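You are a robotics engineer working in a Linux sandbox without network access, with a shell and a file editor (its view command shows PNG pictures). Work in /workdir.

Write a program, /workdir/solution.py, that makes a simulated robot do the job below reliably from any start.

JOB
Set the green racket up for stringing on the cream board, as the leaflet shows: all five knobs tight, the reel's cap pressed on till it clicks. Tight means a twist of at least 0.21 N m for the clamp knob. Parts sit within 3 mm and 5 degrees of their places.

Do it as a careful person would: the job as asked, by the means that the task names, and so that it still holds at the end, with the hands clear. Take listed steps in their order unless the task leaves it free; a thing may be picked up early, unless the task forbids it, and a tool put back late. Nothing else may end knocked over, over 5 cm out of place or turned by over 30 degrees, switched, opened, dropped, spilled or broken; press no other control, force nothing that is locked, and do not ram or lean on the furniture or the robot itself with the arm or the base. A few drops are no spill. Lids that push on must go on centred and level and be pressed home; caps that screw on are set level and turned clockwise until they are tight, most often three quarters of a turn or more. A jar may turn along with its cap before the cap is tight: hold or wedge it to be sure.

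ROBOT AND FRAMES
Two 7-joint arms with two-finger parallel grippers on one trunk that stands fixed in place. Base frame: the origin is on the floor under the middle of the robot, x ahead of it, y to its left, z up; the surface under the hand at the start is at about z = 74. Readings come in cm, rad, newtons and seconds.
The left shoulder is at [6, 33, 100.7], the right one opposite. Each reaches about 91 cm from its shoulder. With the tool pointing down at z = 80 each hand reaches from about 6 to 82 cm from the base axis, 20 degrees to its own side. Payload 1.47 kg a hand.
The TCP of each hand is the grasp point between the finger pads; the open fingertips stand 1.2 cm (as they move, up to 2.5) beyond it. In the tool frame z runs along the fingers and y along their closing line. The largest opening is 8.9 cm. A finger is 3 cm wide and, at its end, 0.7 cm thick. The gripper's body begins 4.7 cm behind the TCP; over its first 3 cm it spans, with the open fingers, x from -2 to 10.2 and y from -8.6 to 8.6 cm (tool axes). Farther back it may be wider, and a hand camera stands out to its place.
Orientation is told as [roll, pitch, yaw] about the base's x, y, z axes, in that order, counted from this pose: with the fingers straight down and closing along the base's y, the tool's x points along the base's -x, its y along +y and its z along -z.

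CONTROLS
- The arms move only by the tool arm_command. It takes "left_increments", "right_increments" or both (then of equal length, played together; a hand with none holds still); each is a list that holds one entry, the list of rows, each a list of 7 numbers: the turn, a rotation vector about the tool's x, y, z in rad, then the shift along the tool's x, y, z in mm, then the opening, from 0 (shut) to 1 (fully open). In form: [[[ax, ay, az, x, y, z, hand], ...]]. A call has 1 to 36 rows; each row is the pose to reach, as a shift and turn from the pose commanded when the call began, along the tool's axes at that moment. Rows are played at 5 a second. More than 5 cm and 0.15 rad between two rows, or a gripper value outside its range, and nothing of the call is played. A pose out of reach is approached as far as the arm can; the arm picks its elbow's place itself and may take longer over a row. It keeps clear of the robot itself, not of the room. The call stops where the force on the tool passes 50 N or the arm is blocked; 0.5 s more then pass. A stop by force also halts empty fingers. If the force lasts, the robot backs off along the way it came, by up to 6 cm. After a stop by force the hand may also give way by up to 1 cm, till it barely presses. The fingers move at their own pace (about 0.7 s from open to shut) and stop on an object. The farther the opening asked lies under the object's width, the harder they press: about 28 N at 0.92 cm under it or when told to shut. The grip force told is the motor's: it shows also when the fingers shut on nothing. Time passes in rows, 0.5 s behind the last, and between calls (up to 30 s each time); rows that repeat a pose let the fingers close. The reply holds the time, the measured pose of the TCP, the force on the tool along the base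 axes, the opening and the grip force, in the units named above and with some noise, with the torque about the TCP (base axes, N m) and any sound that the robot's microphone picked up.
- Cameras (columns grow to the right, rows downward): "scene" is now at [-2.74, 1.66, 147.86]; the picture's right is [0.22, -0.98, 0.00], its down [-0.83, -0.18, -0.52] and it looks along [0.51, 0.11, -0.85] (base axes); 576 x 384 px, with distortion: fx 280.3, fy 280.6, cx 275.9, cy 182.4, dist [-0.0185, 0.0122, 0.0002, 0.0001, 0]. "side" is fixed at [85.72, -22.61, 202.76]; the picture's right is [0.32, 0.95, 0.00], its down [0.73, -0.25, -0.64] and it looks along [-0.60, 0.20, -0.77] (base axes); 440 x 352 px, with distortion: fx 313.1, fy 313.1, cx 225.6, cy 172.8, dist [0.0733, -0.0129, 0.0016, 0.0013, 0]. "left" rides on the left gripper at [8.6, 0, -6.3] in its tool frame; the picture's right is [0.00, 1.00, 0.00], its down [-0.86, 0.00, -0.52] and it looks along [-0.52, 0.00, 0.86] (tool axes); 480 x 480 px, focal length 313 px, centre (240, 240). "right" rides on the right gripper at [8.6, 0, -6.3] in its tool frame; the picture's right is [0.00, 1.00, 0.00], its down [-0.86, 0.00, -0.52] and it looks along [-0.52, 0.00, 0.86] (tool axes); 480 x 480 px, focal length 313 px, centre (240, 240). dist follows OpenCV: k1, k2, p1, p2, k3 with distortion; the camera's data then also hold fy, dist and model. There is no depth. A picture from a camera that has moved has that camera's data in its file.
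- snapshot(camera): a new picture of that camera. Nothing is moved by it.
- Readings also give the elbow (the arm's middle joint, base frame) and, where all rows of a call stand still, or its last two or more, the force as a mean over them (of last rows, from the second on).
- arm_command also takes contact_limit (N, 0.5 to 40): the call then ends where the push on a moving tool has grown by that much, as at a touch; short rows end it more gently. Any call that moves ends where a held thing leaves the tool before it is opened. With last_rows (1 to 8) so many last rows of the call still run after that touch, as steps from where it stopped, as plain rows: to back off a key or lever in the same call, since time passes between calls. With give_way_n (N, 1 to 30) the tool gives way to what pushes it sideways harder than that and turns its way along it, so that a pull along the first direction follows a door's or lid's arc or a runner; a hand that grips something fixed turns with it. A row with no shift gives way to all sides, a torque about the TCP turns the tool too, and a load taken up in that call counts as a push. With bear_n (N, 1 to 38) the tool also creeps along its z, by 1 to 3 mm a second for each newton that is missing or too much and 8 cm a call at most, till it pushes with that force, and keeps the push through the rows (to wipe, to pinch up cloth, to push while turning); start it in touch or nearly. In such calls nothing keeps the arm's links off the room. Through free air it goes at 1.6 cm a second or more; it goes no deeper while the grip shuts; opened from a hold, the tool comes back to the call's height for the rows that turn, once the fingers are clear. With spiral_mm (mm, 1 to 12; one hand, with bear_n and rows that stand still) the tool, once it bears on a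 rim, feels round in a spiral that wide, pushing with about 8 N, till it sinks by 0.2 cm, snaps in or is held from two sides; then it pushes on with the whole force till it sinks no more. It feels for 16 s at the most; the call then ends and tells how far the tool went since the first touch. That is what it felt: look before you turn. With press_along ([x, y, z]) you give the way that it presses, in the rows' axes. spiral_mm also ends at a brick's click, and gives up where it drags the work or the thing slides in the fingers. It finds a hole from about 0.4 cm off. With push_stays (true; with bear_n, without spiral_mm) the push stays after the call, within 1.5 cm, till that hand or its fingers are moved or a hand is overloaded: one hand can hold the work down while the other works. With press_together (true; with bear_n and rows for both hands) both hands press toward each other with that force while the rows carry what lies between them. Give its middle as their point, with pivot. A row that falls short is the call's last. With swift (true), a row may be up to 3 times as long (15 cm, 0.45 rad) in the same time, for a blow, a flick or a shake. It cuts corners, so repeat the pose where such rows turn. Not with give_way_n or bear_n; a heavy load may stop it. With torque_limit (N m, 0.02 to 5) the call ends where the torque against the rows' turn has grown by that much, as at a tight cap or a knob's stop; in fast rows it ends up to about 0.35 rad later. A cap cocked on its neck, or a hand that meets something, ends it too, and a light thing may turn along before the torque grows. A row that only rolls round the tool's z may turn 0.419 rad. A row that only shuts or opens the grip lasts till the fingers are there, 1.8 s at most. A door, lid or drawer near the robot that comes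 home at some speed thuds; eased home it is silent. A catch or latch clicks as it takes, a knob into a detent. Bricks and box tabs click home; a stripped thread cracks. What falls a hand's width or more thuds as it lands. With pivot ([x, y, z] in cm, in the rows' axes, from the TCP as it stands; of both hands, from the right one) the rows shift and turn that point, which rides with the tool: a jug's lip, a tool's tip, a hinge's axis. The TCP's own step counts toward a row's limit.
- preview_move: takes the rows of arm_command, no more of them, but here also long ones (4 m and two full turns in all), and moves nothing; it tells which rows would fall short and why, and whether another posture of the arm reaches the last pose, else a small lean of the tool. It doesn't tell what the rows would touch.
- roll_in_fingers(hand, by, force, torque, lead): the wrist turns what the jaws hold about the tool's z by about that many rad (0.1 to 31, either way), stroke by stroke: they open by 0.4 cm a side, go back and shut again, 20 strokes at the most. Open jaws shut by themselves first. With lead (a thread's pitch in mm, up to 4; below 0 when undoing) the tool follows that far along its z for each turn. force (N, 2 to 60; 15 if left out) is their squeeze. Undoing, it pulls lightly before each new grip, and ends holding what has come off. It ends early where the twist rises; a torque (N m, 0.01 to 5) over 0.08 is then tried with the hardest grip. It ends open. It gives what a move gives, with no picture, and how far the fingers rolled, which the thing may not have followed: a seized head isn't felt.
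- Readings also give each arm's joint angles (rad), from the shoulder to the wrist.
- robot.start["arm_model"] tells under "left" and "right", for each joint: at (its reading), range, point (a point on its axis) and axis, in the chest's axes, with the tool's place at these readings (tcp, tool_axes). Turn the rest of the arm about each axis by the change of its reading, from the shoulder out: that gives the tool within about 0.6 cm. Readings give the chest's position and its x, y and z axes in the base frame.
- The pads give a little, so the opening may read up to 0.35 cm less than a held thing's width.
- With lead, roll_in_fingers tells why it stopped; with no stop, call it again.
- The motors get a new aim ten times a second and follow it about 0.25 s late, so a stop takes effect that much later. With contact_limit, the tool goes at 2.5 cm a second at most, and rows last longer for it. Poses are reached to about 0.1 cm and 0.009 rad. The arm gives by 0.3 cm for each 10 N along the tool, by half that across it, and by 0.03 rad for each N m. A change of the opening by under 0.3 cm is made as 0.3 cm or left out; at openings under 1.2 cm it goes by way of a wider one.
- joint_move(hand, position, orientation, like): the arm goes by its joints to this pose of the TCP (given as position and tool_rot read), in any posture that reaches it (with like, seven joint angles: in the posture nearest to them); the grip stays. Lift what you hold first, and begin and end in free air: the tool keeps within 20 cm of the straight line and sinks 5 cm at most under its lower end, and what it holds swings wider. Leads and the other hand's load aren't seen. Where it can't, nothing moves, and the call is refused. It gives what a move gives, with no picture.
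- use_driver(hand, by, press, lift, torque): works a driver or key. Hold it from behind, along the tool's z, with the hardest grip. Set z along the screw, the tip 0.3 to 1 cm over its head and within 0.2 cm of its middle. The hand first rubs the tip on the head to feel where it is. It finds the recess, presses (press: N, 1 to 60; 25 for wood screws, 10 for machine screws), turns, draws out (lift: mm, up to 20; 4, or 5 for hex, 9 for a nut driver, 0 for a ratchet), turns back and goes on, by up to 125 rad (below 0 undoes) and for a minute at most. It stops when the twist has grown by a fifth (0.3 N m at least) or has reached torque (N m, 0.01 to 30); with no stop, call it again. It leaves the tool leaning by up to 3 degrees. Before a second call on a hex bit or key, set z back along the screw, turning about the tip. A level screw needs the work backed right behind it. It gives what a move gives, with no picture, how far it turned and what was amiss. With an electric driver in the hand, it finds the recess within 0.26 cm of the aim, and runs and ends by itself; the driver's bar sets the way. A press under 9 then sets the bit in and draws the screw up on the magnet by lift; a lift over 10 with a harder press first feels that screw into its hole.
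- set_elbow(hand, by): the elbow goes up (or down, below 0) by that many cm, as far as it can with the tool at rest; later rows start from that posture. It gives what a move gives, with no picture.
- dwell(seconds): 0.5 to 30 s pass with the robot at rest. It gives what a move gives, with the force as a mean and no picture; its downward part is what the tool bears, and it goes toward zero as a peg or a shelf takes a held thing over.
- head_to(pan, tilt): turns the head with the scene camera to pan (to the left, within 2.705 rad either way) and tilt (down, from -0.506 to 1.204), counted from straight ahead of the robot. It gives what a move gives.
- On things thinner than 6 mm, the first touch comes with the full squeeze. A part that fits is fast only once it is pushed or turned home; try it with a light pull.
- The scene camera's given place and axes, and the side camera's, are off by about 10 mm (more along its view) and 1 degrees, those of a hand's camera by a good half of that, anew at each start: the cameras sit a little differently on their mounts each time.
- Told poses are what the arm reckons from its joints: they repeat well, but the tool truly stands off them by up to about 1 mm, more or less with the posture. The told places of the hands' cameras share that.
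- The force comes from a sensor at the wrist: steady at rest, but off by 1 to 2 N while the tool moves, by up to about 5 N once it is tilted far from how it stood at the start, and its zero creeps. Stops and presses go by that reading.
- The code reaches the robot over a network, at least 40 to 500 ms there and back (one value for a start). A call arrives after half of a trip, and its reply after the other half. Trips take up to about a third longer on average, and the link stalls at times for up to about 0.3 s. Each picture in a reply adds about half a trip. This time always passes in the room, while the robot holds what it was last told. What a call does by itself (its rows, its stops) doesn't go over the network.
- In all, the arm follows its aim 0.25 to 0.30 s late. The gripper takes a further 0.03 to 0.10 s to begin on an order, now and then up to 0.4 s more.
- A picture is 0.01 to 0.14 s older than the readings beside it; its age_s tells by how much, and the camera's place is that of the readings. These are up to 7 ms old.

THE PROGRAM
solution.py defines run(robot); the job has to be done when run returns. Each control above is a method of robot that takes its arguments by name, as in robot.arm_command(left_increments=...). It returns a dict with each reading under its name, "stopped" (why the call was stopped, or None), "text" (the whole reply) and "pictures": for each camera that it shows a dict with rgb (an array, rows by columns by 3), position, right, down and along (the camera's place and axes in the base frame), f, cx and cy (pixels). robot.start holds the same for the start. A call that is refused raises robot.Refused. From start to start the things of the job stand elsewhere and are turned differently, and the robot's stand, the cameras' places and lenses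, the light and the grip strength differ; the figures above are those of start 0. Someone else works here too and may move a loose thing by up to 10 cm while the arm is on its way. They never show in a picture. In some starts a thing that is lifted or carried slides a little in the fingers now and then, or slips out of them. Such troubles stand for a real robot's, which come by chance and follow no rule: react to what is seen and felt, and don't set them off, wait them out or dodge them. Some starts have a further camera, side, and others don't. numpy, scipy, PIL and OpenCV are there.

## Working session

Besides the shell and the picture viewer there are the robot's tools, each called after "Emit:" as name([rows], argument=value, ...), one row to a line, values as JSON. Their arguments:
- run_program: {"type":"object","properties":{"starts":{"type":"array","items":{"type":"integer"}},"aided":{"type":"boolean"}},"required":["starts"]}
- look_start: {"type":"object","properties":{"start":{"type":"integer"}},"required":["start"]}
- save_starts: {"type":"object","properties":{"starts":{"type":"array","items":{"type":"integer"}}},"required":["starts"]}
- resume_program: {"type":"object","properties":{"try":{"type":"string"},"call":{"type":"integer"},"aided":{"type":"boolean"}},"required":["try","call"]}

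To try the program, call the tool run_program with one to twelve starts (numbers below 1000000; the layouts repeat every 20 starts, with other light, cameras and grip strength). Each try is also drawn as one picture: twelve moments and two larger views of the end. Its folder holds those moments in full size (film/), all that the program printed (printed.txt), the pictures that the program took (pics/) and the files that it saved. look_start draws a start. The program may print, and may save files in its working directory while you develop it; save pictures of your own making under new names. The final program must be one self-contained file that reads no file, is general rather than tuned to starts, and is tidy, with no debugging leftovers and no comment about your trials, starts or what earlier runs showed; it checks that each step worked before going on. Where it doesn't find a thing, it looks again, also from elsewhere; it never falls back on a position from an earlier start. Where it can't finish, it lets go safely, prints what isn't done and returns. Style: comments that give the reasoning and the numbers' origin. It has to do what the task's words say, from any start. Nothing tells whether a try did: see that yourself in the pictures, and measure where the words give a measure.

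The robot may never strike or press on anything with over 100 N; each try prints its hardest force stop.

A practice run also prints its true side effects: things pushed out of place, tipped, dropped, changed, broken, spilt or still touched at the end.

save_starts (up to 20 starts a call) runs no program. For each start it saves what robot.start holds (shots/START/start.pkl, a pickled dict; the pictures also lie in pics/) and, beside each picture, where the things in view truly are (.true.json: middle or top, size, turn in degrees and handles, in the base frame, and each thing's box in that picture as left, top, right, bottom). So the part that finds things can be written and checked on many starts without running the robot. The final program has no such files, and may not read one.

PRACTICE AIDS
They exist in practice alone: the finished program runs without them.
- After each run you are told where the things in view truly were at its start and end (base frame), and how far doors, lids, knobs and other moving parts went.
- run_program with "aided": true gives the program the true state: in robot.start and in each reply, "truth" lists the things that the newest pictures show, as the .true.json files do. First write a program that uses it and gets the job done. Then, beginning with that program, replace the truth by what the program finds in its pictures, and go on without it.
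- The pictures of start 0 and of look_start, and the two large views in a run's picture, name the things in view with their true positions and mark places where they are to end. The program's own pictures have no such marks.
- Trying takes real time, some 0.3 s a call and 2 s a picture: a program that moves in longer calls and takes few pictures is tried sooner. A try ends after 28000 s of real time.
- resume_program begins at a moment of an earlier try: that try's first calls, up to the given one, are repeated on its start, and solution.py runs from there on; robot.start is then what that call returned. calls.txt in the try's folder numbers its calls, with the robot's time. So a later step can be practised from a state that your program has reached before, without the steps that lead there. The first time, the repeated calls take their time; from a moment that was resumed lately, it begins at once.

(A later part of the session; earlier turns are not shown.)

```bash
cd /workdir; cat src/80_handling.py src/90_job.py; cat dev_log.py build.py
```

```text
# ------------------------------------------------------------------------- handling the parts

KNOB_LEAD = 0.125       # of the thread
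KNOB_FREE_TURN = 31.0   # a knob turns by 37 to 38 from the stud's tip till it is tight
KNOB_TWIST = 0.31       # N m: half as much again as is asked, and less than the weakest grip passes on


class Hands(Crew):
    """Takes parts up and puts them down."""

    def load_pose(self, arm):
        return arm.pose @ self.load.pose

    def take(self, plan):
        """Grips the part and lifts it."""
        arm, part = plan.arm, plan.part
        self.call_up(arm)
        arm.glide(self.aloft(arm, arm.pose))
        arm.set_fingers(plan.opening)
        pick = part.pose @ plan.grip
        tips = apply(pick, hand_corners(round(plan.opening, 1)))[:, 2].min()
        top = part.pose[2, 3] + 0.4 if part.shape is RACKET else part.skin[:, 2].max()
        # A loose part that has been moved under the hand reaches up to 5.4: below that, go by feel.
        self.travel(arm, raised(pick, max(top + 1.5, self.bench.floor + 6.2) - tips))
        if top + 1.8 < self.bench.floor + 6.2 and arm.feel(raised(pick, top + 1.5 - tips), 0.5):
            raise Trouble(f"something was in the way above a {part.shape.name}")
        self.confirm(arm, part)
        pick = part.pose @ plan.grip
        if arm.feel(pick) and arm.pose[2, 3] > pick[2, 3] + 0.15:
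            raise Trouble(f"something was in the way beside a {part.shape.name}")
        if gap(arm.pose, pick)[0] > 0.06:
            arm.line(pick)
        arm.set_fingers(0.0)
        if not -0.5 < arm.width - plan.width < 0.3:     # the pads and the rubber parts give a little
            raise Trouble(f"the grip on a {part.shape.name} was {arm.width:.1f} wide")
        # The fingers centre the part and square it to themselves; across them it stays as it lay.
        off = inverse(arm.pose) @ pick
        self.load = Part(part.shape, shift(off[0, 3], 0, off[2, 3]) @ turn(y=rotation_vector(off)[1]) @ inverse(plan.grip))
        self.load.width = arm.width
        self.bench.forget(part)
        arm.glide(raised(arm.pose, 1.5), 0.75)
        arm.glide(self.aloft(arm, arm.pose), 2.5)

    def confirm(self, arm, part):
        """A last look from close by, since anything loose may have been moved in the meantime."""
        view = arm.picture()
        # Of the racket only the shaft is in sight, which tells no more than where it lies sideways.
        firmness, frame = ((0.3, 1e3, 1e3, 1e4, 1e4, 300), part.pose) if part.shape is RACKET else (SLIDING, np.eye(4))
        fit = refine(part.shape, part.pose, [view], firmness=firmness, frame=frame)
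        if fit.support < 0.45 or gap(fit.pose, part.pose)[0] > 0.6:
            raise Trouble(f"a {part.shape.name} was not where it had been seen")
        part.pose = fit.pose

    def check_load(self, arm):
        """Looks whether the part is still in the fingers, and how far it has slid in them."""
        view = arm.picture()
        if arm.width < self.load.width - 0.45:
            raise Trouble(f"a {self.load.shape.name} slipped out of the fingers")
        expected = view.tool @ self.load.pose
        fit = refine(self.load.shape, expected, [view], (0.8, 0.6, 0.4, 0.25, 0.18, 0.12, 0.12),
                     (15, 1e3, 8, 1e4, 40, 1e4), view.tool)
        before = refine(self.load.shape, expected, [view], (0.12,), (1e4,) * 6)
        # One picture tells depth to about 0.1 only, so a smaller change is not believed.
        if gap(fit.pose, expected)[0] > 0.12 and fit.support > before.support + 0.08:
            self.load.pose = inverse(view.tool) @ fit.pose

    def bring(self, arm, goal, height):
        """Carries the load to a place `height` above its goal, and checks it there."""
        self.travel(arm, raised(goal, height) @ inverse(self.load.pose))
        self.check_load(arm)

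    def let_go(self, arm, opening, rise):
        arm.set_fingers(opening)
        self.load = None
        arm.glide(raised(arm.pose, rise), 1.5)

    def set_down(self, arm, goal, opening):
        """Puts the load down on level ground."""
        shape = self.load.shape
        self.bring(arm, goal, 3.0)
        if not arm.feel(raised(goal, -0.6) @ inverse(self.load.pose), 0.3, 4.0):
            raise Trouble(f"a {shape.name} met no ground where it was to be put down")
        part = Part(shape, placed(goal, (*self.load_pose(arm)[:2, 3], goal[2, 3])))
        self.bench.loose.append(part)
        self.let_go(arm, opening, 4.0)

    def slide_on(self, arm, goal, tip, slack):
        """Lowers the load over its stud, whose tip is `tip` above the goal, till it is within
        `slack` of the goal."""
        def tool(height):
            return raised(goal, height) @ inverse(self.load.pose)

        def height():
            return self.load_pose(arm)[2, 3] - goal[2, 3]

        for attempt in range(3):
            if attempt == 2:
                before = arm.board
                self.follow_board(arm)
                goal = arm.board @ inverse(before) @ goal
            if attempt != 1:
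                self.bring(arm, goal, tip + 1.8)
            arm.settle(tool(tip + 0.45))
            if not arm.feel(tool(-0.5), 0.25):
                arm.glide(tool(tip + 1.8), 1.5)
                self.check_load(arm)
                continue
            # A bore that is only 0.3 to 0.6 mm wider than the stud often catches on the tip's chamfer.
            if height() > slack:
                arm.bear(8.0, 3, spiral_mm=4.0)
            if abs(height()) < slack:
                return goal
            arm.line(raised(arm.pose, tip + 1.8 - height()), 1.0)
            self.check_load(arm)
        raise Trouble(f"a {self.load.shape.name} did not go over its stud")

    def start_thread(self, arm, plan, goal):
        """Turns the knob that rests on its stud till a light pull no longer lifts it."""
        start, sweep = arm.pose, min(plan.sweep, 2.6)
        for _ in range(3):
            arm.spin(-sweep, 0.13, self.load_pose(arm)[:3, 3], bear_n=4.0)
            down = arm.pose
            if arm.feel(raised(down, 0.7), 0.1, 4.0) and arm.pose[2, 3] < down[2, 3] + 0.25:
                return sweep
            arm.settle(raised(start, 0.7))
            arm.feel(raised(start, -0.4), 0.2, 4.0)
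            arm.bear(8.0, 3, spiral_mm=3.0)
        raise Trouble("a knob did not catch its thread")

    def tighten(self, arm, plan, start, axis, turned):
        """Screws the knob down in strokes, each of which begins at the tool's pose `start`, less the
        way that the thread has gone. `axis` is a point on the stud's axis."""
        upright = tilt(start @ POINTING_DOWN) < 0.04 and np.hypot(*(start[:3, 3] - axis)[:2]) < 0.15
        opening = KNOB.width + 1.1

        def grip_anew():
            arm.set_fingers(opening)
            goal = raised(start, -KNOB_LEAD * min(turned, 38) / (2 * np.pi))
            back = (heading(goal[:3, 1]) - heading(arm.pose[:3, 1]) + 0.3) % (2 * np.pi) - 0.3
            if abs(back) > 0.05:
                arm.spin(back, 0.4 if upright else 0.13, axis)
            arm.settle(goal, 0.05)
            idle = self.twist(arm, axis)
            arm.set_fingers(0.0)
            return idle

        while turned < 60:
            grip_anew()
            before, free = heading(arm.pose[:3, 1]), KNOB_FREE_TURN - turned
            # A fast stroke stops too late to be trusted near the end of the thread.
            fast = upright and free > 1.5
            sweep = min(plan.sweep, free if fast else 3.4)
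            met = arm.spin(-sweep, 0.4 if fast else 0.1 if free < 1.5 else 0.13, axis, torque_limit=0.15)
            turned += (before - heading(arm.pose[:3, 1]) + 0.3) % (2 * np.pi) - 0.3
            if met and self.nip_up(arm, axis, grip_anew()):
                return
        raise Trouble("a knob did not get tight")

    @staticmethod
    def twist(arm, axis):
        """The torque on the hand about the vertical through `axis`, at rest."""
        arm.rest()
        return (arm.reading("torque") + np.cross((arm.pose[:3, 3] - axis) / 100, arm.reading("ft_force")))[2]

    def nip_up(self, arm, axis, idle):
        """Turns on in small steps, weighing the twist after each. A stop by torque cannot be used
        for this: the hand backs off after it, and takes the knob along."""
        most = 0.0
        for step in range(24):
            arm.spin(-0.035, 0.1, axis)
            twist = self.twist(arm, axis) - idle
            most = max(most, twist)
            if twist > KNOB_TWIST or (most > 0.26 and twist < most - 0.06):     # or the fingers ride over the lobes
                return True
            if step > 10 and most < 0.08:
                break
        return False

    def press_cap(self, arm, top):
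        """Presses on the cap's dome with the shut fingertips till it clicks. Held by its sides, it
        would slide in the fingers first."""
        room = Room(self.bench)
        outward = heading(top - arm.shoulder) + np.pi
        options = (shift(*top) @ turn(z=outward + yaw) @ turn(y=lean) @ POINTING_DOWN @ shift(z=-tip_reach(0.0))
                   for lean in (0, 0.1, -0.1, 0.2, -0.2) for yaw in sorted(wrap(YAWS), key=abs))
        touch = next((pose for pose in options if room.fits(arm, raised(pose, 1.2), (0.0,), 0.4)), None)
        if touch is None:
            raise Trouble("there is no room to press the cap")
        arm.glide(self.aloft(arm, arm.pose))
        arm.set_fingers(0.0)
        self.travel(arm, raised(touch, 2.0))
        arm.settle(raised(touch, 1.5))
        if not arm.feel(raised(touch, -0.6), 0.2, 5.0):
            raise Trouble("the cap was not felt under the fingertips")
        clicked = any("snap" in str(arm.bear(force, 8).get("heard")) for force in (10, 16, 22, 30, 38))
        for _ in range(0 if clicked else 4):    # 38 N is the most that can be asked for; the arm gives 0.03 for each N
            clicked = "snap" in str(arm.play([raised(arm.pose, -0.08)] * 3).get("heard"))
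            if clicked:
                break
        arm.line(raised(arm.pose, 3.0), 1.0)
        if not clicked:
            raise Trouble("the cap did not click")


# --------------------------------------------------------------------------------- the job

# The leaflet's steps: each part with its stud (for two holes, the middle between their studs) and
# the height of its underside over the board. The racket goes in after the saddle.
CLAMP = (0.0, CLAMP_STUD[1])
BEFORE_RACKET = [(POST, HEAD_STUDS, 0.0), (SADDLE, [CLAMP], 0.0)]
AFTER_RACKET = [(BAR, [CLAMP], 4.4), (PAD, HEAD_STUDS, 4.6), (KNOB, HEAD_STUDS + [CLAMP_STUD], 5.6),
                (REEL, [SPINDLE], 0.0), (RING, [SPINDLE], 3.0), (CAP, [SPINDLE], 3.9)]
RACKET_SEAT = shift(z=4.0)      # the frame lies on the posts' shoulders
# Where to look, in the board's frame: past both its ends first, where the parts are laid out.
LOOKOUTS = (6, 50), (-1, -34), (16, 30), (0, 10), (14, -20), (2, 68), (0, -52)


class Job(Hands):
    def __init__(self, robot):
        super().__init__(robot)
        self.random = np.random.default_rng(0)

    def luck(self, failures):
        return lambda count: min(failures, 3) * 0.5 * self.random.random(count)

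    def get_bearings(self):
        """Finds the board, calibrates each camera on it, and looks at that arm's end of the table."""
        for arm, lookout in zip(self.arms, LOOKOUTS):
            for attempt in range(3):
                try:
                    if attempt or arm is self.arms[0]:
                        self.find_board()
                    views = self.calibrate(arm)
                    break
                except Trouble as trouble:
                    if attempt == 2:
                        raise
                    print("Looking again:", trouble)
            views += self.survey(apply(self.bench.board, (*lookout, 0)), 24)
        self.note_racket(views, self.bench.floor + 3.15)
        if self.bench.racket is None:
            self.seek_racket()
        self.bench.rest = self.bench.racket.pose

    def note_racket(self, views, height):
        racket = find_racket(views, height) if len(views) > 1 else None
        self.bench.racket = racket if racket and racket.support > 0.5 else None

    def seek_racket(self, head=None):
        """Looks at the racket's head where it should be, then behind the board and on it."""
        places = [apply(self.bench.board, place) for place in ((20, -28, 1.05), (0, 0, 4.0), (20, -10, 1.05), (10, -15, 4.0))]
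        for place in ([] if head is None else [head]) + places:
            for arm in self.nearest_first(place):
                self.note_racket(self.look_around(arm, place, 33, SURVEY_VIEWS), place[2])
                if self.bench.racket:
                    return
        raise Trouble("the racket was not found")

    def seek(self, shape):
        """Looks over one stretch of the table after the other till a part of this shape turns up."""
        for lookout in LOOKOUTS:
            if not self.bench.lying(shape):
                self.survey(apply(self.bench.board, (*lookout, 0)), 22)
        if not self.bench.lying(shape):
            raise Trouble(f"no {shape.name} was found")

    def choose(self, shape, seat, failures):
        """The plan that takes a part to the seat or, failing that, one that brings a part nearer to
        it. Tells which of the two it is."""
        arms = self.nearest_first(seat[:3, 3])
        parts = sorted(self.bench.lying(shape), key=lambda part: (
            round(tilt(part.pose), 1), np.linalg.norm(part.centre - arms[0].shoulder)))
        if tilt(parts[0].pose) > 0.01 and not parts[0].is_inspected:
            parts[0].is_inspected = True
            self.inspect(parts[0])
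        for part in parts:
            room = Room(self.bench, part)
            # A knob has to meet its thread squarely, and only the table sets it quite level.
            if shape is KNOB and tilt(part.pose) > 0.01:
                continue
            plans = [plan_move(arm, part, room, [turned_about(seat, shape)], True, self.luck(failures))
                     for arm in self.arms]
            if any(plans):      # a change of arms takes time, and a short stroke takes many
                return min(filter(None, plans), key=lambda plan: plan.cost + 0.7 * (plan.arm in self.parked)
                           - 0.25 * plan.sweep * (shape is KNOB)), True
        for part in parts:
            plan = plan_relay(self.arms, part, self.bench, Room(self.bench, part), seat, self.luck(failures))
            if plan:
                return plan, False
        self.survey(parts[0].centre, 14)
        raise Trouble(f"no way was found to take a {shape.name}")

    def inspect(self, part):
        """Closer pictures of a part that lies askew tell its lean more exactly."""
        views = self.look_around(self.nearest_first(part.centre)[0], part.centre, 21, CLOSE_VIEWS)
        if len(views) > 1:
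            fit = polish(refine(part.shape, part.pose, views), views)
            if is_believable(fit, views):
                part.pose = fit.pose

    def mount(self, shape, stud, height):
        """Puts a part on its stud, trying again after any trouble."""
        seat, failures = shift(*stud, height), 0
        for _ in range(12):
            plan = None
            try:
                if not self.bench.lying(shape):
                    self.seek(shape)
                plan, is_direct = self.choose(shape, self.bench.board @ seat, failures)
                self.take(plan)
                if not is_direct:
                    self.set_down(plan.arm, plan.goal, plan.opening)
                    continue
                self.fit_on(plan, STUD_TOPS.get(stud, 6.5) - height, seat)
                return
            except Trouble as trouble:
                print(f"Trying again with a {shape.name}:", trouble)
                failures += 1
                if self.is_filled(seat):
                    raise
                if plan:
                    self.recover(plan)
                if self.adopt(shape, seat):
                    return
                if failures == 6:
                    break
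        raise Trouble(f"a {shape.name} could not be mounted")

    def is_filled(self, seat):
        return any(np.allclose(part.pose[:3, 3], seat[:3, 3]) for part in self.bench.mounted)

    def adopt(self, shape, seat):
        """Takes a part that has dropped into its seat as mounted, unless there is more to do to it."""
        for part in self.bench.lying(shape) if shape not in (KNOB, CAP) else []:
            if np.linalg.norm((part.pose - self.bench.board @ seat)[:3, 3]) < 0.28 and tilt(part.pose) < 0.08:
                self.bench.forget(part)
                self.bench.mounted.append(Part(shape, seat))
                return True
        return False

    def fit_on(self, plan, tip, seat):
        """Takes the load from above the table to its seat, and does what else is to be done to it."""
        arm, shape = plan.arm, plan.part.shape
        goal = arm.board @ inverse(self.bench.board) @ plan.goal
        if shape is KNOB:
            # Its thread meets the stud's 0.23 under the tip.
            goal = self.slide_on(arm, raised(goal, tip - 0.25), 0.25, 0.17)
            start = arm.pose
            axis = self.load_pose(arm)[:3, 3]
            turned = self.start_thread(arm, plan, goal)
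            self.bench.mounted.append(Part(shape, seat))
            self.load = None
            self.tighten(arm, plan, start, axis, turned)
            self.let_go(arm, plan.opening, 4.0)
            return
        goal = self.slide_on(arm, goal, tip, 0.45 if shape is CAP else 0.3)
        self.let_go(arm, plan.opening, max(tip, shape.height) + 1.5)
        if refine(shape, goal, [arm.picture()], (0.2, 0.15, 0.12), (3, 3, 1e3, 1e4, 1e4, 100)).support < 0.35:
            raise Trouble(f"a {shape.name} was not seen on its stud")
        self.bench.mounted.append(Part(shape, seat))
        if shape is CAP:
            self.press_cap(arm, apply(goal, (0, 0, CAP.height)))

    def recover(self, plan):
        """Frees the hand after a mishap, and looks where things are now."""
        arm, shape = plan.arm, plan.part.shape
        if self.load and arm.width > self.load.width - 0.45:
            try:
                arm.glide(self.aloft(arm, arm.pose), 1.5)
                self.put_aside(arm, plan)
                return
            except Trouble as trouble:
                print("While putting it aside:", trouble)
        where = arm.pose[:3, 3] if self.load or plan.part not in self.bench.loose else plan.part.centre
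        self.load = None
        self.bench.forget(plan.part)
        arm.set_fingers(max(plan.opening, min(arm.width + 0.6, FULL_OPENING)))
        arm.line(self.aloft(arm, arm.pose), 1.5)
        self.survey(where, 16)

    def put_aside(self, arm, plan):
        """Puts the load down on the nearest free spot, the way up that it is."""
        part, room = Part(self.load.shape, self.load_pose(arm)), Room(self.bench)
        spots = sorted(self.bench.free_spots(part), key=lambda spot: np.linalg.norm(spot[0] - part.centre) - 3 * min(spot[1], 6))
        lift = part.centre[2] - part.skin[:, 2].min()
        for (point, _), yaw in itertools.product(spots[:30], sorted(wrap(YAWS), key=abs)):
            goal = shift(*(point + lift * UP)) @ turn(z=yaw) @ shift(*-part.centre) @ part.pose
            if room.fits(arm, goal @ inverse(self.load.pose), (plan.opening, plan.width), 0.4):
                return self.set_down(arm, goal, plan.opening)
        raise Trouble("there is no free spot")

    def mount_racket(self):
        """Lays the racket between the posts' necks. They leave it 0.12 each way, so it may come to
        lie on one of them; it is then taken up again and moved by what the pictures show."""
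        nudge = np.eye(4)
        for failures in range(7):
            plan = None
            try:
                if self.bench.racket is None:
                    self.seek_racket()
                racket, seat = self.bench.racket, self.bench.board @ RACKET_SEAT
                room = Room(self.bench, racket)
                plans = [plan_move(arm, racket, room, [[seat]], True, self.luck(failures)) for arm in self.arms]
                if not any(plans):
                    self.bench.racket = None
                    raise Trouble("no way was found to take the racket")
                plan = min(filter(None, plans), key=lambda plan: plan.cost)
                arm = plan.arm
                self.take(plan)
                self.lay_racket(arm, nudge @ arm.board @ RACKET_SEAT, plan.opening)
                misfit = self.racket_misfit()
                if np.abs(misfit[:, 2]).max() < 0.3 and np.abs(misfit[:, :2]).max() < 0.3:
                    self.bench.racket = Part(RACKET, self.bench.board @ RACKET_SEAT)
                    return
                print("The racket is not seated yet; it is off by", np.abs(misfit).max(0).round(2))
            except Trouble as trouble:
                print("Trying again with the racket:", trouble)
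                if plan:
                    self.free_from_racket(plan)
        raise Trouble("the racket could not be laid in")

    def lay_racket(self, arm, seat, opening):
        """Carries the racket over in a straight line, so that it does not swing round."""
        def tool(height):
            return raised(seat, height) @ inverse(self.load.pose)

        arm.glide(self.aloft(arm, tool(0)), 2.5)
        arm.glide(tool(3.6), 1.5)       # the frame is then just above the studs
        self.check_load(arm)
        arm.settle(tool(3.6), 0.06, 0.003)
        if not arm.feel(tool(1.4), 0.3, 4.0):
            arm.settle(tool(1.4), 0.03, 0.0015)
            arm.feel(tool(-0.25), 0.15, 5.0)
        self.bench.racket = Part(RACKET, self.load_pose(arm))
        self.let_go(arm, opening, 4.0)

    def racket_misfit(self):
        """How far the racket is from its seat at the posts and the saddle, in the board's frame."""
        head = self.bench.board @ RACKET_SEAT
        for arm in self.nearest_first(head[:3, 3]):
            views = self.look_around(arm, apply(head, (0, 5, 0)), 32, CLOSE_VIEWS)
            if len(views) > 1:
                racket = refine(RACKET, self.bench.racket.pose, views, (1.0, 0.8, 0.6, 0.5, 0.35, 0.25, 0.18, 0.12))
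                self.bench.racket = racket if racket.support > 0.5 else None
                break
        if self.bench.racket is None:
            self.seek_racket(head[:3, 3])
        marks = np.array([(*stud, 0) for stud in HEAD_STUDS + [CLAMP]])
        return apply(inverse(arm.board @ RACKET_SEAT) @ self.bench.racket.pose, marks) - marks

    def free_from_racket(self, plan):
        """Lets the racket down where it is, if it is still held, and looks for it anew."""
        arm = plan.arm
        head = self.load_pose(arm)[:3, 3] if self.load else plan.part.pose[:3, 3]
        if self.load and arm.width > self.load.width - 0.45:
            arm.feel(raised(arm.pose, self.bench.floor + 2.5 - head[2]), 0.4, 4.0)
            head = self.load_pose(arm)[:3, 3]
        self.load, self.bench.racket = None, None
        arm.set_fingers(plan.opening)
        arm.line(self.aloft(arm, arm.pose), 1.5)
        self.seek_racket(np.r_[head[:2], min(head[2], self.bench.floor + 7)])

    def work(self):
        self.get_bearings()
        for steps in BEFORE_RACKET, AFTER_RACKET:
            if steps is AFTER_RACKET:
                self.mount_racket()
            for shape, studs, height in steps:
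                for stud in studs:
                    self.mount(shape, stud, height)
                print(f"Done: the {shape.name}{'s' * (len(studs) > 1)}.")

    def clear_hands(self):
        for arm in self.arms:
            self.park(arm)


def run(robot):
    job = Job(robot)
    try:
        job.work()
        print("The racket is set up for stringing.")
    except Trouble as trouble:
        print("Stopped:", trouble)
    job.clear_hands()
import os, pickle, sys, time, builtins, traceback
np.set_printoptions(precision=2,suppress=True,linewidth=200)
LOG=open('log.txt','w'); G={'job':None,'views':[]}
def log(*a):
    j=G['job']; builtins.print(f"{j.link.readings['clock']:.0f}/{time.process_time():.0f}" if j else '',*a,file=LOG,flush=True)
_print=builtins.print
def print(*a):
    log('PRINT',*a)
    if not str(a[0]).startswith('Done'): _print(*a)
def wrapm(cls,name,after=None,before=None):
    f=getattr(cls,name)
    def g(*a,**k):
        if before: before(*a,**k)
        r=f(*a,**k)
        if after: after(r,*a,**k)
        return r
    setattr(cls,name,g)
def P(p): return f"{p.shape.name}{p.centre.round(1)}t{np.degrees(tilt(p.pose)):.0f}m{p.merit:.2f}"
def hb(arm):
    j=G['job']
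    return apply(inverse(arm.board),j.load_pose(arm)[:3,3]) if j.load else apply(inverse(arm.board),arm.pose[:3,3]) if arm.board is not None else ''
def st(arm): return f"{hb(arm)} F{arm.reading('ft_force')} T{arm.reading('torque')} w{arm.width}/{arm.reading('grip_force')} {(arm.link.readings['stopped'] or '')[:110]} {arm.link.readings.get('heard') or ''}"
wrapm(Crew,'__init__',lambda r,s,*a:G.update(job=s))
def pic(v,arm):
    n=len(G['views']); G['views'].append(1); pickle.dump(dict(jpg=cv2.imencode('.png',v.rgb)[1],tool=v.tool,mount=arm.mount,opening=v.opening,side=arm.side,board=arm.board,load=G['job'].load and (G['job'].load.shape.name,G['job'].load.pose)),open(f'v{n:03d}.pkl','wb')); v.n=n
wrapm(Arm,'picture',pic)
wrapm(Crew,'calibrate',lambda r,s,a:log('calibrated',a.side,len(r),a.board[:3,3],round(heading(a.board[:3,0]),4)))
wrapm(Crew,'survey',lambda r,s,m,*a:log('survey',m,[v.n for v in r],' '.join(map(P,s.bench.loose))))
wrapm(Crew,'follow_board',lambda r,s,a:log('follow',a.board[:3,3],round(heading(a.board[:3,0]),4)))
wrapm(Job,'mount',before=lambda s,sh,stud,h:log('==',sh.name,stud))
def chosen(plan,tag=''):
    T=plan.part.pose@plan.grip; U=plan.goal@plan.grip
    log('plan',tag,plan.arm.side,P(plan.part),f"cost{plan.cost:.1f} tilt{tilt(T@POINTING_DOWN):.2f}/{tilt(U@POINTING_DOWN):.2f} open{plan.opening:.1f} sweep{plan.sweep:.1f} tip",apply(plan.grip,(0,0,tip_reach(plan.width))),'goal',plan.goal[:3,3])
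wrapm(Hands,'take',lambda r,s,p:log(' taken',st(p.arm)),lambda s,p:chosen(p))
_refine=refine
def refine(shape,pose,views,*a,**k):
    r=_refine(shape,pose,views,*a,**k); who=sys._getframe(1).f_code.co_name
    if who in('confirm','check_load','fit_on','racket_misfit'):
        T=views[0].tool; d=T[:3,:3].T@(r.centre-apply(pose,shape.middle))
        log('  ',who,'v',views[0].n,f'sup{r.support:.2f} d(tool)',d,'rot',T[:3,:3].T@rotation_vector(r.pose@inverse(pose)))
    return r
def feel(r,arm,goal,*a,**k):
    if r or G['job'].load: log('   feel',r,'short',round(arm.pose[2,3]-goal[2,3],2),st(arm)[:95])
wrapm(Arm,'feel',feel)
wrapm(Arm,'bear',lambda r,arm,f,*a,**k:log('   bear',f,k,st(arm),[l for l in r['text'].split('\n') if 'spiral' in l or 'felt' in l]))
def spun(r,arm,angle,step,*a,**k):
    if abs(angle)>.04 and (r or angle<0): log(f'   spin {angle:.2f} {step}',st(arm))
wrapm(Arm,'spin',spun)
_tw=Hands.twist
def tw(arm,axis):
    r=_tw(arm,axis); G.setdefault('tw',[]).append(round(float(r),2)); return r
Hands.twist=staticmethod(tw)
wrapm(Hands,'nip_up',lambda r,s,arm,ax,idle:log('  nip',r,round(idle,2),G['tw']),lambda *a:G.update(tw=[]))
wrapm(Job,'racket_misfit',lambda r,s:log('misfit',r.round(2).tolist()))
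wrapm(Job,'note_racket',lambda r,s,*a:log('racket',s.bench.racket and (s.bench.racket.pose[:3,3],rotation_vector(s.bench.racket.pose),round(s.bench.racket.support,2))))
_call=Link.call
def call(self,control,**k):
    r=_call(self,control,**k)
    if r.get('heard'): log('HEARD',r['heard'],control)
    if r.get('stopped') and not any(x in k for x in('contact_limit','torque_limit')): log('STOP',control,r['stopped'][:200])
    return r
Link.call=call
_run=run
def run(robot):
    try: _run(robot)
    except Exception: log(traceback.format_exc()); _print(traceback.format_exc()[-600:])
    log('end'); _print('clock',G['job'].link.readings['clock'])
import glob,sys
# build.py [dev files...]: concatenates src/ (and development add-ons) into solution.py
s=''.join(open(f).read() for f in sorted(glob.glob('src/*.py')))
open('lib.py','w').write(s)
for f in sys.argv[1:]: s+='\n\n'+open(f).read()
open('solution.py','w').write(s); compile(s,'solution.py','exec')
```

```bash
cd /workdir; cat src/30_board.py src/40_shapes.py src/50_bench.py
```

```text
# ------------------------------------------------------------------------------ the board
# All sizes of the board and the parts were measured in calibrated pictures from several sides.
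# The board's frame has its origin on its top, in the middle of the printed outline of the racket's
# head; y points along the printed line of the shaft.

TABLE_ABOUT = 74.0          # from the robot's description; the fit to the board refines it
BOARD_THICKNESS = 2.1
BOARD_EXTENT = (-13.5, -14.3), (13.5, 36.7)
HEAD_STUDS = [(10.4, 6.82), (10.4, -6.82), (-10.4, 6.82), (-10.4, -6.82)]
CLAMP_STUD, GUIDE_STUD, SPINDLE = (2.2, 32.25), (-2.2, 32.25), (7.2, 22.25)
STUD_TOPS = {**dict.fromkeys(HEAD_STUDS + [CLAMP_STUD], 6.5), GUIDE_STUD: 5.8, SPINDLE: 5.15}
STUD_RADIUS = 0.4


def head_outline(angles, grow=0.0):
    """The racket's head, and its outline on the board: a superellipse."""
    cos, sin = np.cos(angles), np.sin(angles)
    radius = (np.abs(cos / (10.5 + grow)) ** 2.124 + np.abs(sin / (11.955 + grow)) ** 2.124) ** (-1 / 2.124)
    return np.c_[radius * cos, radius * sin, np.zeros_like(angles)]


def printed_lines():
    """Points on the board's print, with their tangents."""
    angles = np.linspace(0, 2 * np.pi, 180, endpoint=False)
    shaft = grid([0.0], span(13, 35, 0.45), [0.0])
    return (np.vstack([head_outline(angles), shaft]),
            np.vstack([unit(head_outline(angles + 1e-3) - head_outline(angles)), 0 * shaft + (0, 1, 0)]))


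PRINT, PRINT_TANGENTS = printed_lines()

CELL = 0.2                                          # of all maps of the table
MAP_X, MAP_Y = span(-10, 120, CELL), span(-90, 110, CELL)


def level(height):
    """The map's cells as points at this height."""
    return grid(MAP_X, MAP_Y, [height]).reshape(len(MAP_X), len(MAP_Y), 3)


def cells(points):
    """The map's rows and columns under these points."""
    return tuple(np.clip(np.round((points[..., k] - ticks[0]) / CELL).astype(int), 0, len(ticks) - 1)
                 for k, ticks in enumerate((MAP_X, MAP_Y)))


def overlay(lines, outline, height, most_yaw):
    """The level pose at which an outline best covers the lines drawn in a map."""
    # Only lone lines count, so that the leaflet's print, the strings and the cloths do not match.
    lines = lines.astype(np.float32)
    lines = cv2.GaussianBlur(lines, (0, 0), 1) - cv2.GaussianBlur(lines, (0, 0), 8)
    best = -1, None
    for yaw in span(-most_yaw, most_yaw, 0.03):
        marks = np.round(apply(turn(z=yaw), outline)[:, :2] / CELL).astype(int)
        low = marks.min(0)
        stencil = np.zeros(np.ptp(marks, axis=0) + 1, np.float32)
        stencil[tuple((marks - low).T)] = 1
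        match = cv2.filter2D(lines, -1, stencil, anchor=(int(-low[1]), int(-low[0])),
                             borderType=cv2.BORDER_CONSTANT)
        row, column = np.unravel_index(match.argmax(), match.shape)
        if match[row, column] > best[0]:
            best = match[row, column], shift(MAP_X[row], MAP_Y[column], height) @ turn(z=yaw)
    return best[1]


def spot_board(view, height):
    """The pose at which the print best matches the thin dark lines of one picture."""
    points = level(height)
    lines = sample(grown(view.print_lines > 0.035, 1).astype(np.float32), view.project(points))
    return overlay(grown((lines > 0.5) & (unit(view.eye - points)[..., 2] > 0.5), 1), PRINT, height, 0.6)


def match_print(view, board, radius):
    """Looks across each printed line, `radius` pixels each way, for its darkest place.
    Gives which points were found, their normals and pixels, and the share of the print they are."""
    pixels, normals = view.across(apply(board, PRINT), PRINT_TANGENTS @ board[:3, :3].T)
    offsets = span(-radius, radius, 0.25)
    probes = pixels[:, None] + normals[:, None] * offsets[:, None]
    along = normals[:, None, ::-1] * (1, -1)
    depth = np.mean([sample(view.print_lines, probes + k * along) for k in range(-2, 3)], axis=0)
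    peak = offsets[depth.argmax(1)]
    found = (depth.max(1) > 0.025) & (np.abs(peak) < radius) & (sample(view.free, pixels) > 0.9)
    weights = np.maximum(depth - 0.5 * depth.max(1)[:, None], 0) * (np.abs(offsets - peak[:, None]) < 1.6)
    middle = weights @ offsets / (weights.sum(1) + 1e-9)
    return found, normals[found], (pixels + normals * middle[:, None])[found]


def fit_board(views, board, mount, free_mount):
    """Fits the board's pose, and if asked the camera's mount, to the print in these pictures.
    Gives both, and the share of the print that lies where the fit says, averaged over them."""
    def unpack(values):
        return (board @ shift(*values[:3]) @ turn(z=values[3]),
                mount @ shift(*values[4:7]) @ turn(*values[7:10]))

    def misfit(values):
        pose, seat = unpack(values)
        points, errors = apply(pose, PRINT), []
        for view, offset, (found, normals, pixels) in zip(views, values[10:].reshape(-1, 3), matches):
            view.camera = shift(*offset) @ view.tool @ seat
            errors.append(((view.project(points[found]) - pixels) * normals).sum(1))
        return np.concatenate(errors + [values * stiffness])

    # The mount is told to about 0.6 and 0.01; each reading of the arm is good to about 0.03.
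    stiffness = np.r_[0.1, 0.1, 0.1 if free_mount else 30, 1,
                      np.repeat([0.2, 5], 3) * (1 if free_mount else 1e4), [10] * 3 * len(views)]
    values = np.zeros(len(stiffness))
    for radius in (24, 16, 8, 4, 2, 2):
        pose, seat = unpack(values)
        for view, offset in zip(views, values[10:].reshape(-1, 3)):
            view.camera = shift(*offset) @ view.tool @ seat
        matches = [match_print(view, pose, radius) for view in views]
        values = least_squares(misfit, values, loss="cauchy" if radius > 4 else "soft_l1",
                               f_scale=radius / 6, x_scale="jac", max_nfev=15).x
    pose, seat = unpack(values)
    for view in views:
        view.camera = view.tool @ seat
    return pose, seat, np.mean([found.mean() for found, _, _ in matches])


# ------------------------------------------------------------------------------ the parts

def circle(radius, height, spacing, x=0.0):
    """Points on a level circle, with their tangents."""
    angles = np.linspace(0, 2 * np.pi, max(int(2 * np.pi * radius / spacing), 8), endpoint=False)
    cos, sin, zero = np.cos(angles), np.sin(angles), 0 * angles
    return np.c_[x + radius * cos, radius * sin, zero + height, -sin, cos, zero]


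def segment(start, end, spacing):
    """Points on a straight edge, with their tangents."""
    start, way = np.array(start, float), np.subtract(end, start)
    count = int(np.linalg.norm(way) / spacing) + 1
    return np.c_[start + way * ((np.arange(count) + 0.5) / count)[:, None], np.tile(unit(way), (count, 1))]


class Shape:
    """A kind of part, made of drums (radius, bottom, top) and blocks (low corner, high corner).
    Its frame has its origin in the middle of its underside as it is mounted, and z along its bore.
    A hole is (x, height, radius); `colour` holds the ranges of hue, saturation and brightness."""

    def __init__(self, name, count, colour, drums=(), blocks=(), holes=(), two_sided=False):
        self.name, self.count, self.colour = name, count, colour
        self.drums, self.blocks, self.two_sided = drums, blocks, two_sided
        boxes = np.array([((-r, -r, a), (r, r, b)) for r, a, b in drums] + list(blocks), float)
        self.lows, self.highs = boxes[:, 0], boxes[:, 1]
        self.height, self.width = self.highs[:, 2].max(), 2 * self.highs[:, 1].max()
        self.middle = np.array([0, 0, self.height / 2])
        self.spacing = 0.1 * np.linalg.norm(self.highs.max(0) - self.lows.min(0)) ** 0.75
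        lines = [circle(r, z, self.spacing) for r, *ends in drums for z in ends]
        for low, high in blocks:
            lines += [segment(a, b, self.spacing) for a, b in itertools.combinations(grid(*zip(low, high)), 2)
                      if (a != b).sum() == 1]
        self.lines = np.vstack(lines + [circle(r, z, 0.6 * self.spacing, x) for x, z, r in holes])
        self.is_hole = np.arange(len(self.lines)) >= sum(map(len, lines))
        skin = [box_surface(low, high, 0.2) for low, high in blocks]
        for radius, bottom, top in drums:
            skin += [circle(radius, z, 0.2)[:, :3] for z in span(bottom, top, 0.2)]
            skin += [circle(r, z, 0.2)[:, :3] for r in span(0, radius, 0.2) for z in (bottom, top)]
        self.skin = np.vstack(skin)
        self.reach = np.linalg.norm(self.skin - self.middle, axis=1).max()

    def crossings(self, points, ways):
        """How far along each ray it enters and leaves each solid. The solids are shrunk a
        little, so that a ray which only grazes an edge misses them."""
        points, ways = points[:, None], ways[:, None] + 1e-9
        first, second = (self.lows + 0.03 - points) / ways, (self.highs - 0.03 - points) / ways
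        enter, leave = np.minimum(first, second).max(2), np.maximum(first, second).min(2)
        if self.drums:
            flat = (ways[..., :2] ** 2).sum(2)
            nearest = -(points[..., :2] * ways[..., :2]).sum(2) / flat
            half = nearest ** 2 - ((points[..., :2] ** 2).sum(2) - (self.highs[:, 0] - 0.03) ** 2) / flat
            half = np.sign(half) * np.sqrt(np.abs(half))
            enter, leave = np.maximum(enter, nearest - half), np.minimum(leave, nearest + half)
        return enter, leave

    def edges(self, pose, eye):
        """The points and tangents of the edges seen from `eye`, and a weight for each: the outline
        and the holes always show, an edge between two faces only if the light falls well."""
        eye, lines = apply(inverse(pose), eye), [self.lines]
        for radius, bottom, top in self.drums:
            spread = np.arccos(min(radius / max(np.hypot(*eye[:2]), 1e-6), 1))
            for angle in heading(eye) + np.array([spread, -spread]):
                x, y = radius * np.cos(angle), radius * np.sin(angle)
                lines.append(segment((x, y, bottom), (x, y, top), self.spacing))
        lines = np.vstack(lines)
        ways = unit(eye - lines[:, :3])
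        enter, leave = self.crossings(lines[:, :3], ways)
        hidden = (leave > np.maximum(enter, 0)).any(1)
        weights = np.where((enter < np.minimum(leave, 0)).any(1), 0.4, 1.0)
        weights[:len(self.is_hole)][self.is_hole] = 1.0
        # An edge that is seen nearly end on covers few pixels.
        weights *= np.linalg.norm(np.cross(ways, lines[:, 3:]), axis=1)
        seen = ~hidden & (weights > 0.12)
        return apply(pose, lines[seen, :3]), lines[seen, 3:] @ pose[:3, :3].T, weights[seen]


class RacketShape:
    """The racket, in a frame like the board's: the origin in the middle of the head, y along the
    shaft. Its frame is 0.7 wide and 0.94 high, its shaft 0.72 thick, its handle 2.4."""
    name, two_sided, width = "racket", True, 0.72
    middle = np.zeros(3)

    def __init__(self):
        shaft = PRINT[:, 1] > 12.5
        sleeve = shaft & (PRINT[:, 1] < 15.5)           # thicker, where the shaft joins the head
        self.points, self.tangents = PRINT[~sleeve], PRINT_TANGENTS[~sleeve]
        self.radii = np.where(shaft[~sleeve, None], (0.36, 0.36), (0.35, 0.47))
        angles = np.linspace(0, 2 * np.pi, 400)
        self.skin = np.vstack([head_outline(angles, grow) + (0, 0, 0.47) for grow in span(-10.3, 0.35, 0.2)]
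                              + [box_surface((-0.36, 12, -0.36), (0.36, 35, 0.36), 0.2),
                                 box_surface((-1.2, 35, -1.2), (1.2, 54.8, 1.2), 0.2)])

    def edges(self, pose, eye):
        """Both sides of the tubes, as seen from `eye`."""
        outward = np.cross(self.tangents, UP)
        across = unit(np.cross(self.tangents, apply(inverse(pose), eye) - self.points))
        reach = np.c_[(across * outward).sum(1), across[:, 2]] * self.radii
        reach = unit(reach) * self.radii
        side = reach[:, :1] * outward + reach[:, 1:] * UP
        points = apply(pose, np.vstack([self.points + side, self.points - side]))
        return points, np.tile(self.tangents @ pose[:3, :3].T, (2, 1)), np.ones(len(points))


def painted(hsv, colour):
    (hue, hue_range), (least, most), (darkest, brightest) = colour
    return ((np.abs((hsv[..., 0] - hue + 180) % 360 - 180) <= hue_range) & (hsv[..., 1] >= least)
            & (hsv[..., 1] <= most) & (hsv[..., 2] >= darkest) & (hsv[..., 2] <= brightest))


BLACK = (0, 180), (0, 0.5), (0, 0.44)
GREEN = (130, 40), (0.25, 1), (0.12, 9)
WOOD = (33, 7.5), (0.2, 0.65), (0.3, 9)       # the floor's tiles have a hue of 17 to 23
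PALE = (0, 180), (0, 0.2), (0.42, 9)

POST = Shape("post", 4, PALE, drums=[(1.7, 0, 3.53), (0.9, 3.53, 4.6)],
             holes=[(0, 0, 0.42), (0, 4.6, 0.42)])
PAD = Shape("pad", 4, BLACK, drums=[(1.7, 0, 1.0)], holes=[(0, 0, 0.43), (0, 1.0, 0.43)], two_sided=True)
KNOB = Shape("knob", 5, ((-2, 12), (0.25, 1), (0.25, 9)), drums=[(0.8, 0, 0.7), (1.5, 0.7, 1.85)],
             holes=[(0, 0, 0.39), (0, 1.85, 0.39)])
SADDLE = Shape("saddle", 1, ((213, 35), (0.08, 0.35), (0.3, 1.2)),
               blocks=[((-3.6, -1.7, 0), (3.6, 1.7, 3.64)), ((-3.6, -1.7, 3.64), (-0.74, 1.7, 4.4)),
                       ((0.74, -1.7, 3.64), (3.6, 1.7, 4.4))],
               holes=[(x, z, 0.46) for x in (-2.2, 2.2) for z in (0, 4.4)])
BAR = Shape("bar", 1, ((220, 20), (0.36, 1), (0.2, 9)), blocks=[((-3.6, -1.3, 0), (3.6, 1.3, 1.2))],
            holes=[(x, z, 0.46) for x in (-2.2, 2.2) for z in (0, 1.2)], two_sided=True)
REEL = Shape("reel", 1, ((50, 9), (0.35, 1), (0.4, 9)), drums=[(2.9, 0, 0.3), (2.4, 0.3, 2.7), (2.9, 2.7, 3.0)],
             holes=[(0, 0, 0.5), (0, 3.0, 0.5)], two_sided=True)
RING = Shape("ring", 1, GREEN, drums=[(1.4, 0, 0.87)], holes=[(0, 0, 0.43), (0, 0.87, 0.43)], two_sided=True)
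CAP = Shape("cap", 1, BLACK, drums=[(0.9, 0, 1.55), (0.6, 1.55, 1.8)], holes=[(0, 0, 0.42)])
RACKET = RacketShape()
SHAPES = POST, SADDLE, BAR, PAD, KNOB, REEL, RING, CAP


# ----------------------------------------------------------------------- the map of the table

TRAY_HEIGHT = 0.8
CELLS_TO_CM = round(1 / CELL)


def shrunk(mask, pixels):
    return ~grown(~mask, pixels)


class Bench:
    """What is known to stand on the table, for finding room for the hands."""

    def __init__(self, board, shoulders):
        self.board, self.shoulders = board, shoulders
        self.loose = []         # parts that lie about
        self.mounted = []       # parts on their studs, with poses in the board's frame
        self.racket = None
        self.rest = None        # where the racket lay on its wooden rest
        self.votes = np.zeros((len(MAP_X), len(MAP_Y), 4), np.float32)
        self.trays = self.cloths = self.bare = self.votes[..., 0] > 0

    @property
    def floor(self):
        return self.board[2, 3] - BOARD_THICKNESS

    def standing(self):
        """All known parts but the racket, with poses in the base frame."""
        return self.loose + [Part(part.shape, self.board @ part.pose) for part in self.mounted]

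    def map_ground(self, views):
        """Tells wooden trays, cloths and bare table apart by what most pictures show at each place."""
        points, votes = level(self.floor + TRAY_HEIGHT), 0.0
        for view in views:
            masks = [painted(view.hsv, WOOD), painted(view.hsv, PALE),
                     painted(view.hsv, KNOB.colour) | painted(view.hsv, GREEN), view.free]
            steep = np.linalg.norm(points - view.eye, axis=2, keepdims=True) < 2 * (view.eye[2] - self.floor)
            votes = votes + steep * sample(np.dstack(masks).astype(np.float32) * view.free[..., None],
                                           view.project(points))
        fresh = votes[..., 3] > np.minimum(self.votes[..., 3], 2.5)
        self.votes[fresh] = votes[fresh]
        wood, pale, cloth, seen = np.moveaxis(self.votes, 2, 0)
        # Parts hide bits of the trays: gaps as wide as the reel are closed.
        wood = grown(shrunk((wood > pale) & (wood > 0.3 * seen), 2), 2)
        self.trays = shrunk(grown(wood, 3 * CELLS_TO_CM), 3 * CELLS_TO_CM)
        self.cloths = grown(shrunk((cloth > 0.7 * seen) & (seen > 0.9), 2 * CELLS_TO_CM), 3 * CELLS_TO_CM)
        self.bare = (seen > 1.5) & (pale > 0.65 * seen) & ~self.trays

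    @staticmethod
    def area(pose, low, high):
        """The map's cells under a rectangle given in this frame."""
        rows, columns = cells(apply(pose, grid(*zip(low, high), [0.0])[[0, 1, 3, 2]]))
        mask = np.zeros((len(MAP_X), len(MAP_Y)), np.uint8)
        return cv2.fillConvexPoly(mask, np.c_[columns, rows].astype(np.int32), 1) > 0

    def ground(self):
        """The height of what parts may lie on: the table, the trays and the board."""
        heights = np.where(self.trays, self.floor + TRAY_HEIGHT, self.floor).astype(np.float32)
        heights[self.area(self.board, *BOARD_EXTENT)] = self.board[2, 3]
        return heights

    def heights(self, without=None):
        """The height of everything but the one part."""
        heights = self.ground()
        if self.rest is not None:
            heights[self.area(self.rest, (-2.6, -14), (2.6, 51))] = self.floor + 1.0
            for low, high in ((-14, -9), (44, 51)):     # its blocks under the head and the handle
                heights[self.area(self.rest, (-2.8, low), (2.8, high))] = self.floor + 2.8
        heights[self.cloths] = self.floor + 9.0
        studs = [apply(self.board, circle(r, top, 0.1)[:, :3] + (*stud, 0))
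                 for stud, top in STUD_TOPS.items() for r in (0.0, 0.2, STUD_RADIUS)]
        parts = [part.skin for part in self.standing() + [self.racket] if part not in (None, without)]
        points = np.vstack(studs + parts)
        np.maximum.at(heights, cells(points), points[:, 2])
        # The leaflet stands 10 or more behind the racket's rest, and leans away from it.
        behind = 27.0 if self.rest is None else apply(inverse(self.board), self.rest[:3, 3])[0] + 9.0
        heights[self.area(self.board, (behind, -16), (behind + 25, 44))] = self.floor + 32.0
        for shoulder in self.shoulders:                 # the columns that carry the arms
            heights[np.hypot(MAP_X[:, None] - shoulder[0], MAP_Y - shoulder[1]) < 9.0] = shoulder[2] + 10.0
        return heights

    def free_spots(self, part):
        """Points of level ground with room for this part and the fingers, each with that room."""
        ground = self.ground()
        # The board lies along the table's front edge: nothing is put down nearer than that.
        known = self.bare & self.area(self.board, (-11, -55), (20, 68)) | self.area(self.board, *BOARD_EXTENT)
        steps = cv2.morphologyEx(ground, cv2.MORPH_GRADIENT, np.ones((3, 3))) > 0.1
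        clear = known & ~steps & (self.heights(part) < ground + 0.1)
        room = CELL * cv2.distanceTransform(clear.astype(np.uint8), cv2.DIST_L2, 5)
        return [(np.array([MAP_X[i], MAP_Y[j], ground[i, j]]), room[i, j])
                for i, j in 15 * np.argwhere(room[::15, ::15] > part.shape.reach + 1.2)]

    def spare(self, shape):
        """How many parts of this shape are not mounted yet."""
        return shape.count - sum(part.shape is shape for part in self.mounted)

    def lying(self, shape):
        return [part for part in self.loose if part.shape is shape]

    def forget(self, part):
        self.loose = [other for other in self.loose if other is not part]
        if part is self.racket:
            self.racket = None

    def take_stock(self, views, middle, radius):
        """Brings the list of loose parts up to date with these pictures."""
        for part in list(self.loose):
            if np.hypot(*(part.centre - middle)[:2]) < radius and sum(view.sees(part.centre) for view in views) > 1:
                self.loose.remove(part)
                fit = polish(refine(part.shape, part.pose, views), views)
                if is_believable(fit, views):
                    self.loose.append(fit)
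        for shape in SHAPES:
            for upright_only in (True, False) if shape is POST else (False,):
                wanted = self.spare(shape) - sum(part.merit > 0.55 for part in self.lying(shape))
                if wanted <= 0:
                    break
                seeds = (edge_seeds(shape, views, middle, radius, self.floor, upright_only) if shape is POST
                         else colour_seeds(shape, views, middle, radius, self.floor))
                for seed in [seed for seed in seeds if not self.is_taken(seed)][:wanted + 4]:
                    part = search(shape, seed, views, self.floor)
                    if is_believable(part, views) and not self.is_taken(part.centre) and self.is_borne(part):
                        self.loose.append(part)
                for part in sorted(self.lying(shape), key=lambda part: -part.merit)[self.spare(shape):]:
                    self.loose.remove(part)

    def is_taken(self, point):
        """Whether a known part fills this point."""
        return any(np.linalg.norm(part.skin - point, axis=1).min() < 0.3 or np.linalg.norm(part.centre - point) < 1.0
                   for part in self.standing())

    def is_borne(self, part):
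        """Whether the part rests on something, rather than hanging in the air or sunk in the table."""
        skin = part.skin
        return skin[:, 2].min() > self.floor - 0.4 and (skin[:, 2] - self.heights()[cells(skin)]).min() < 1.0
```

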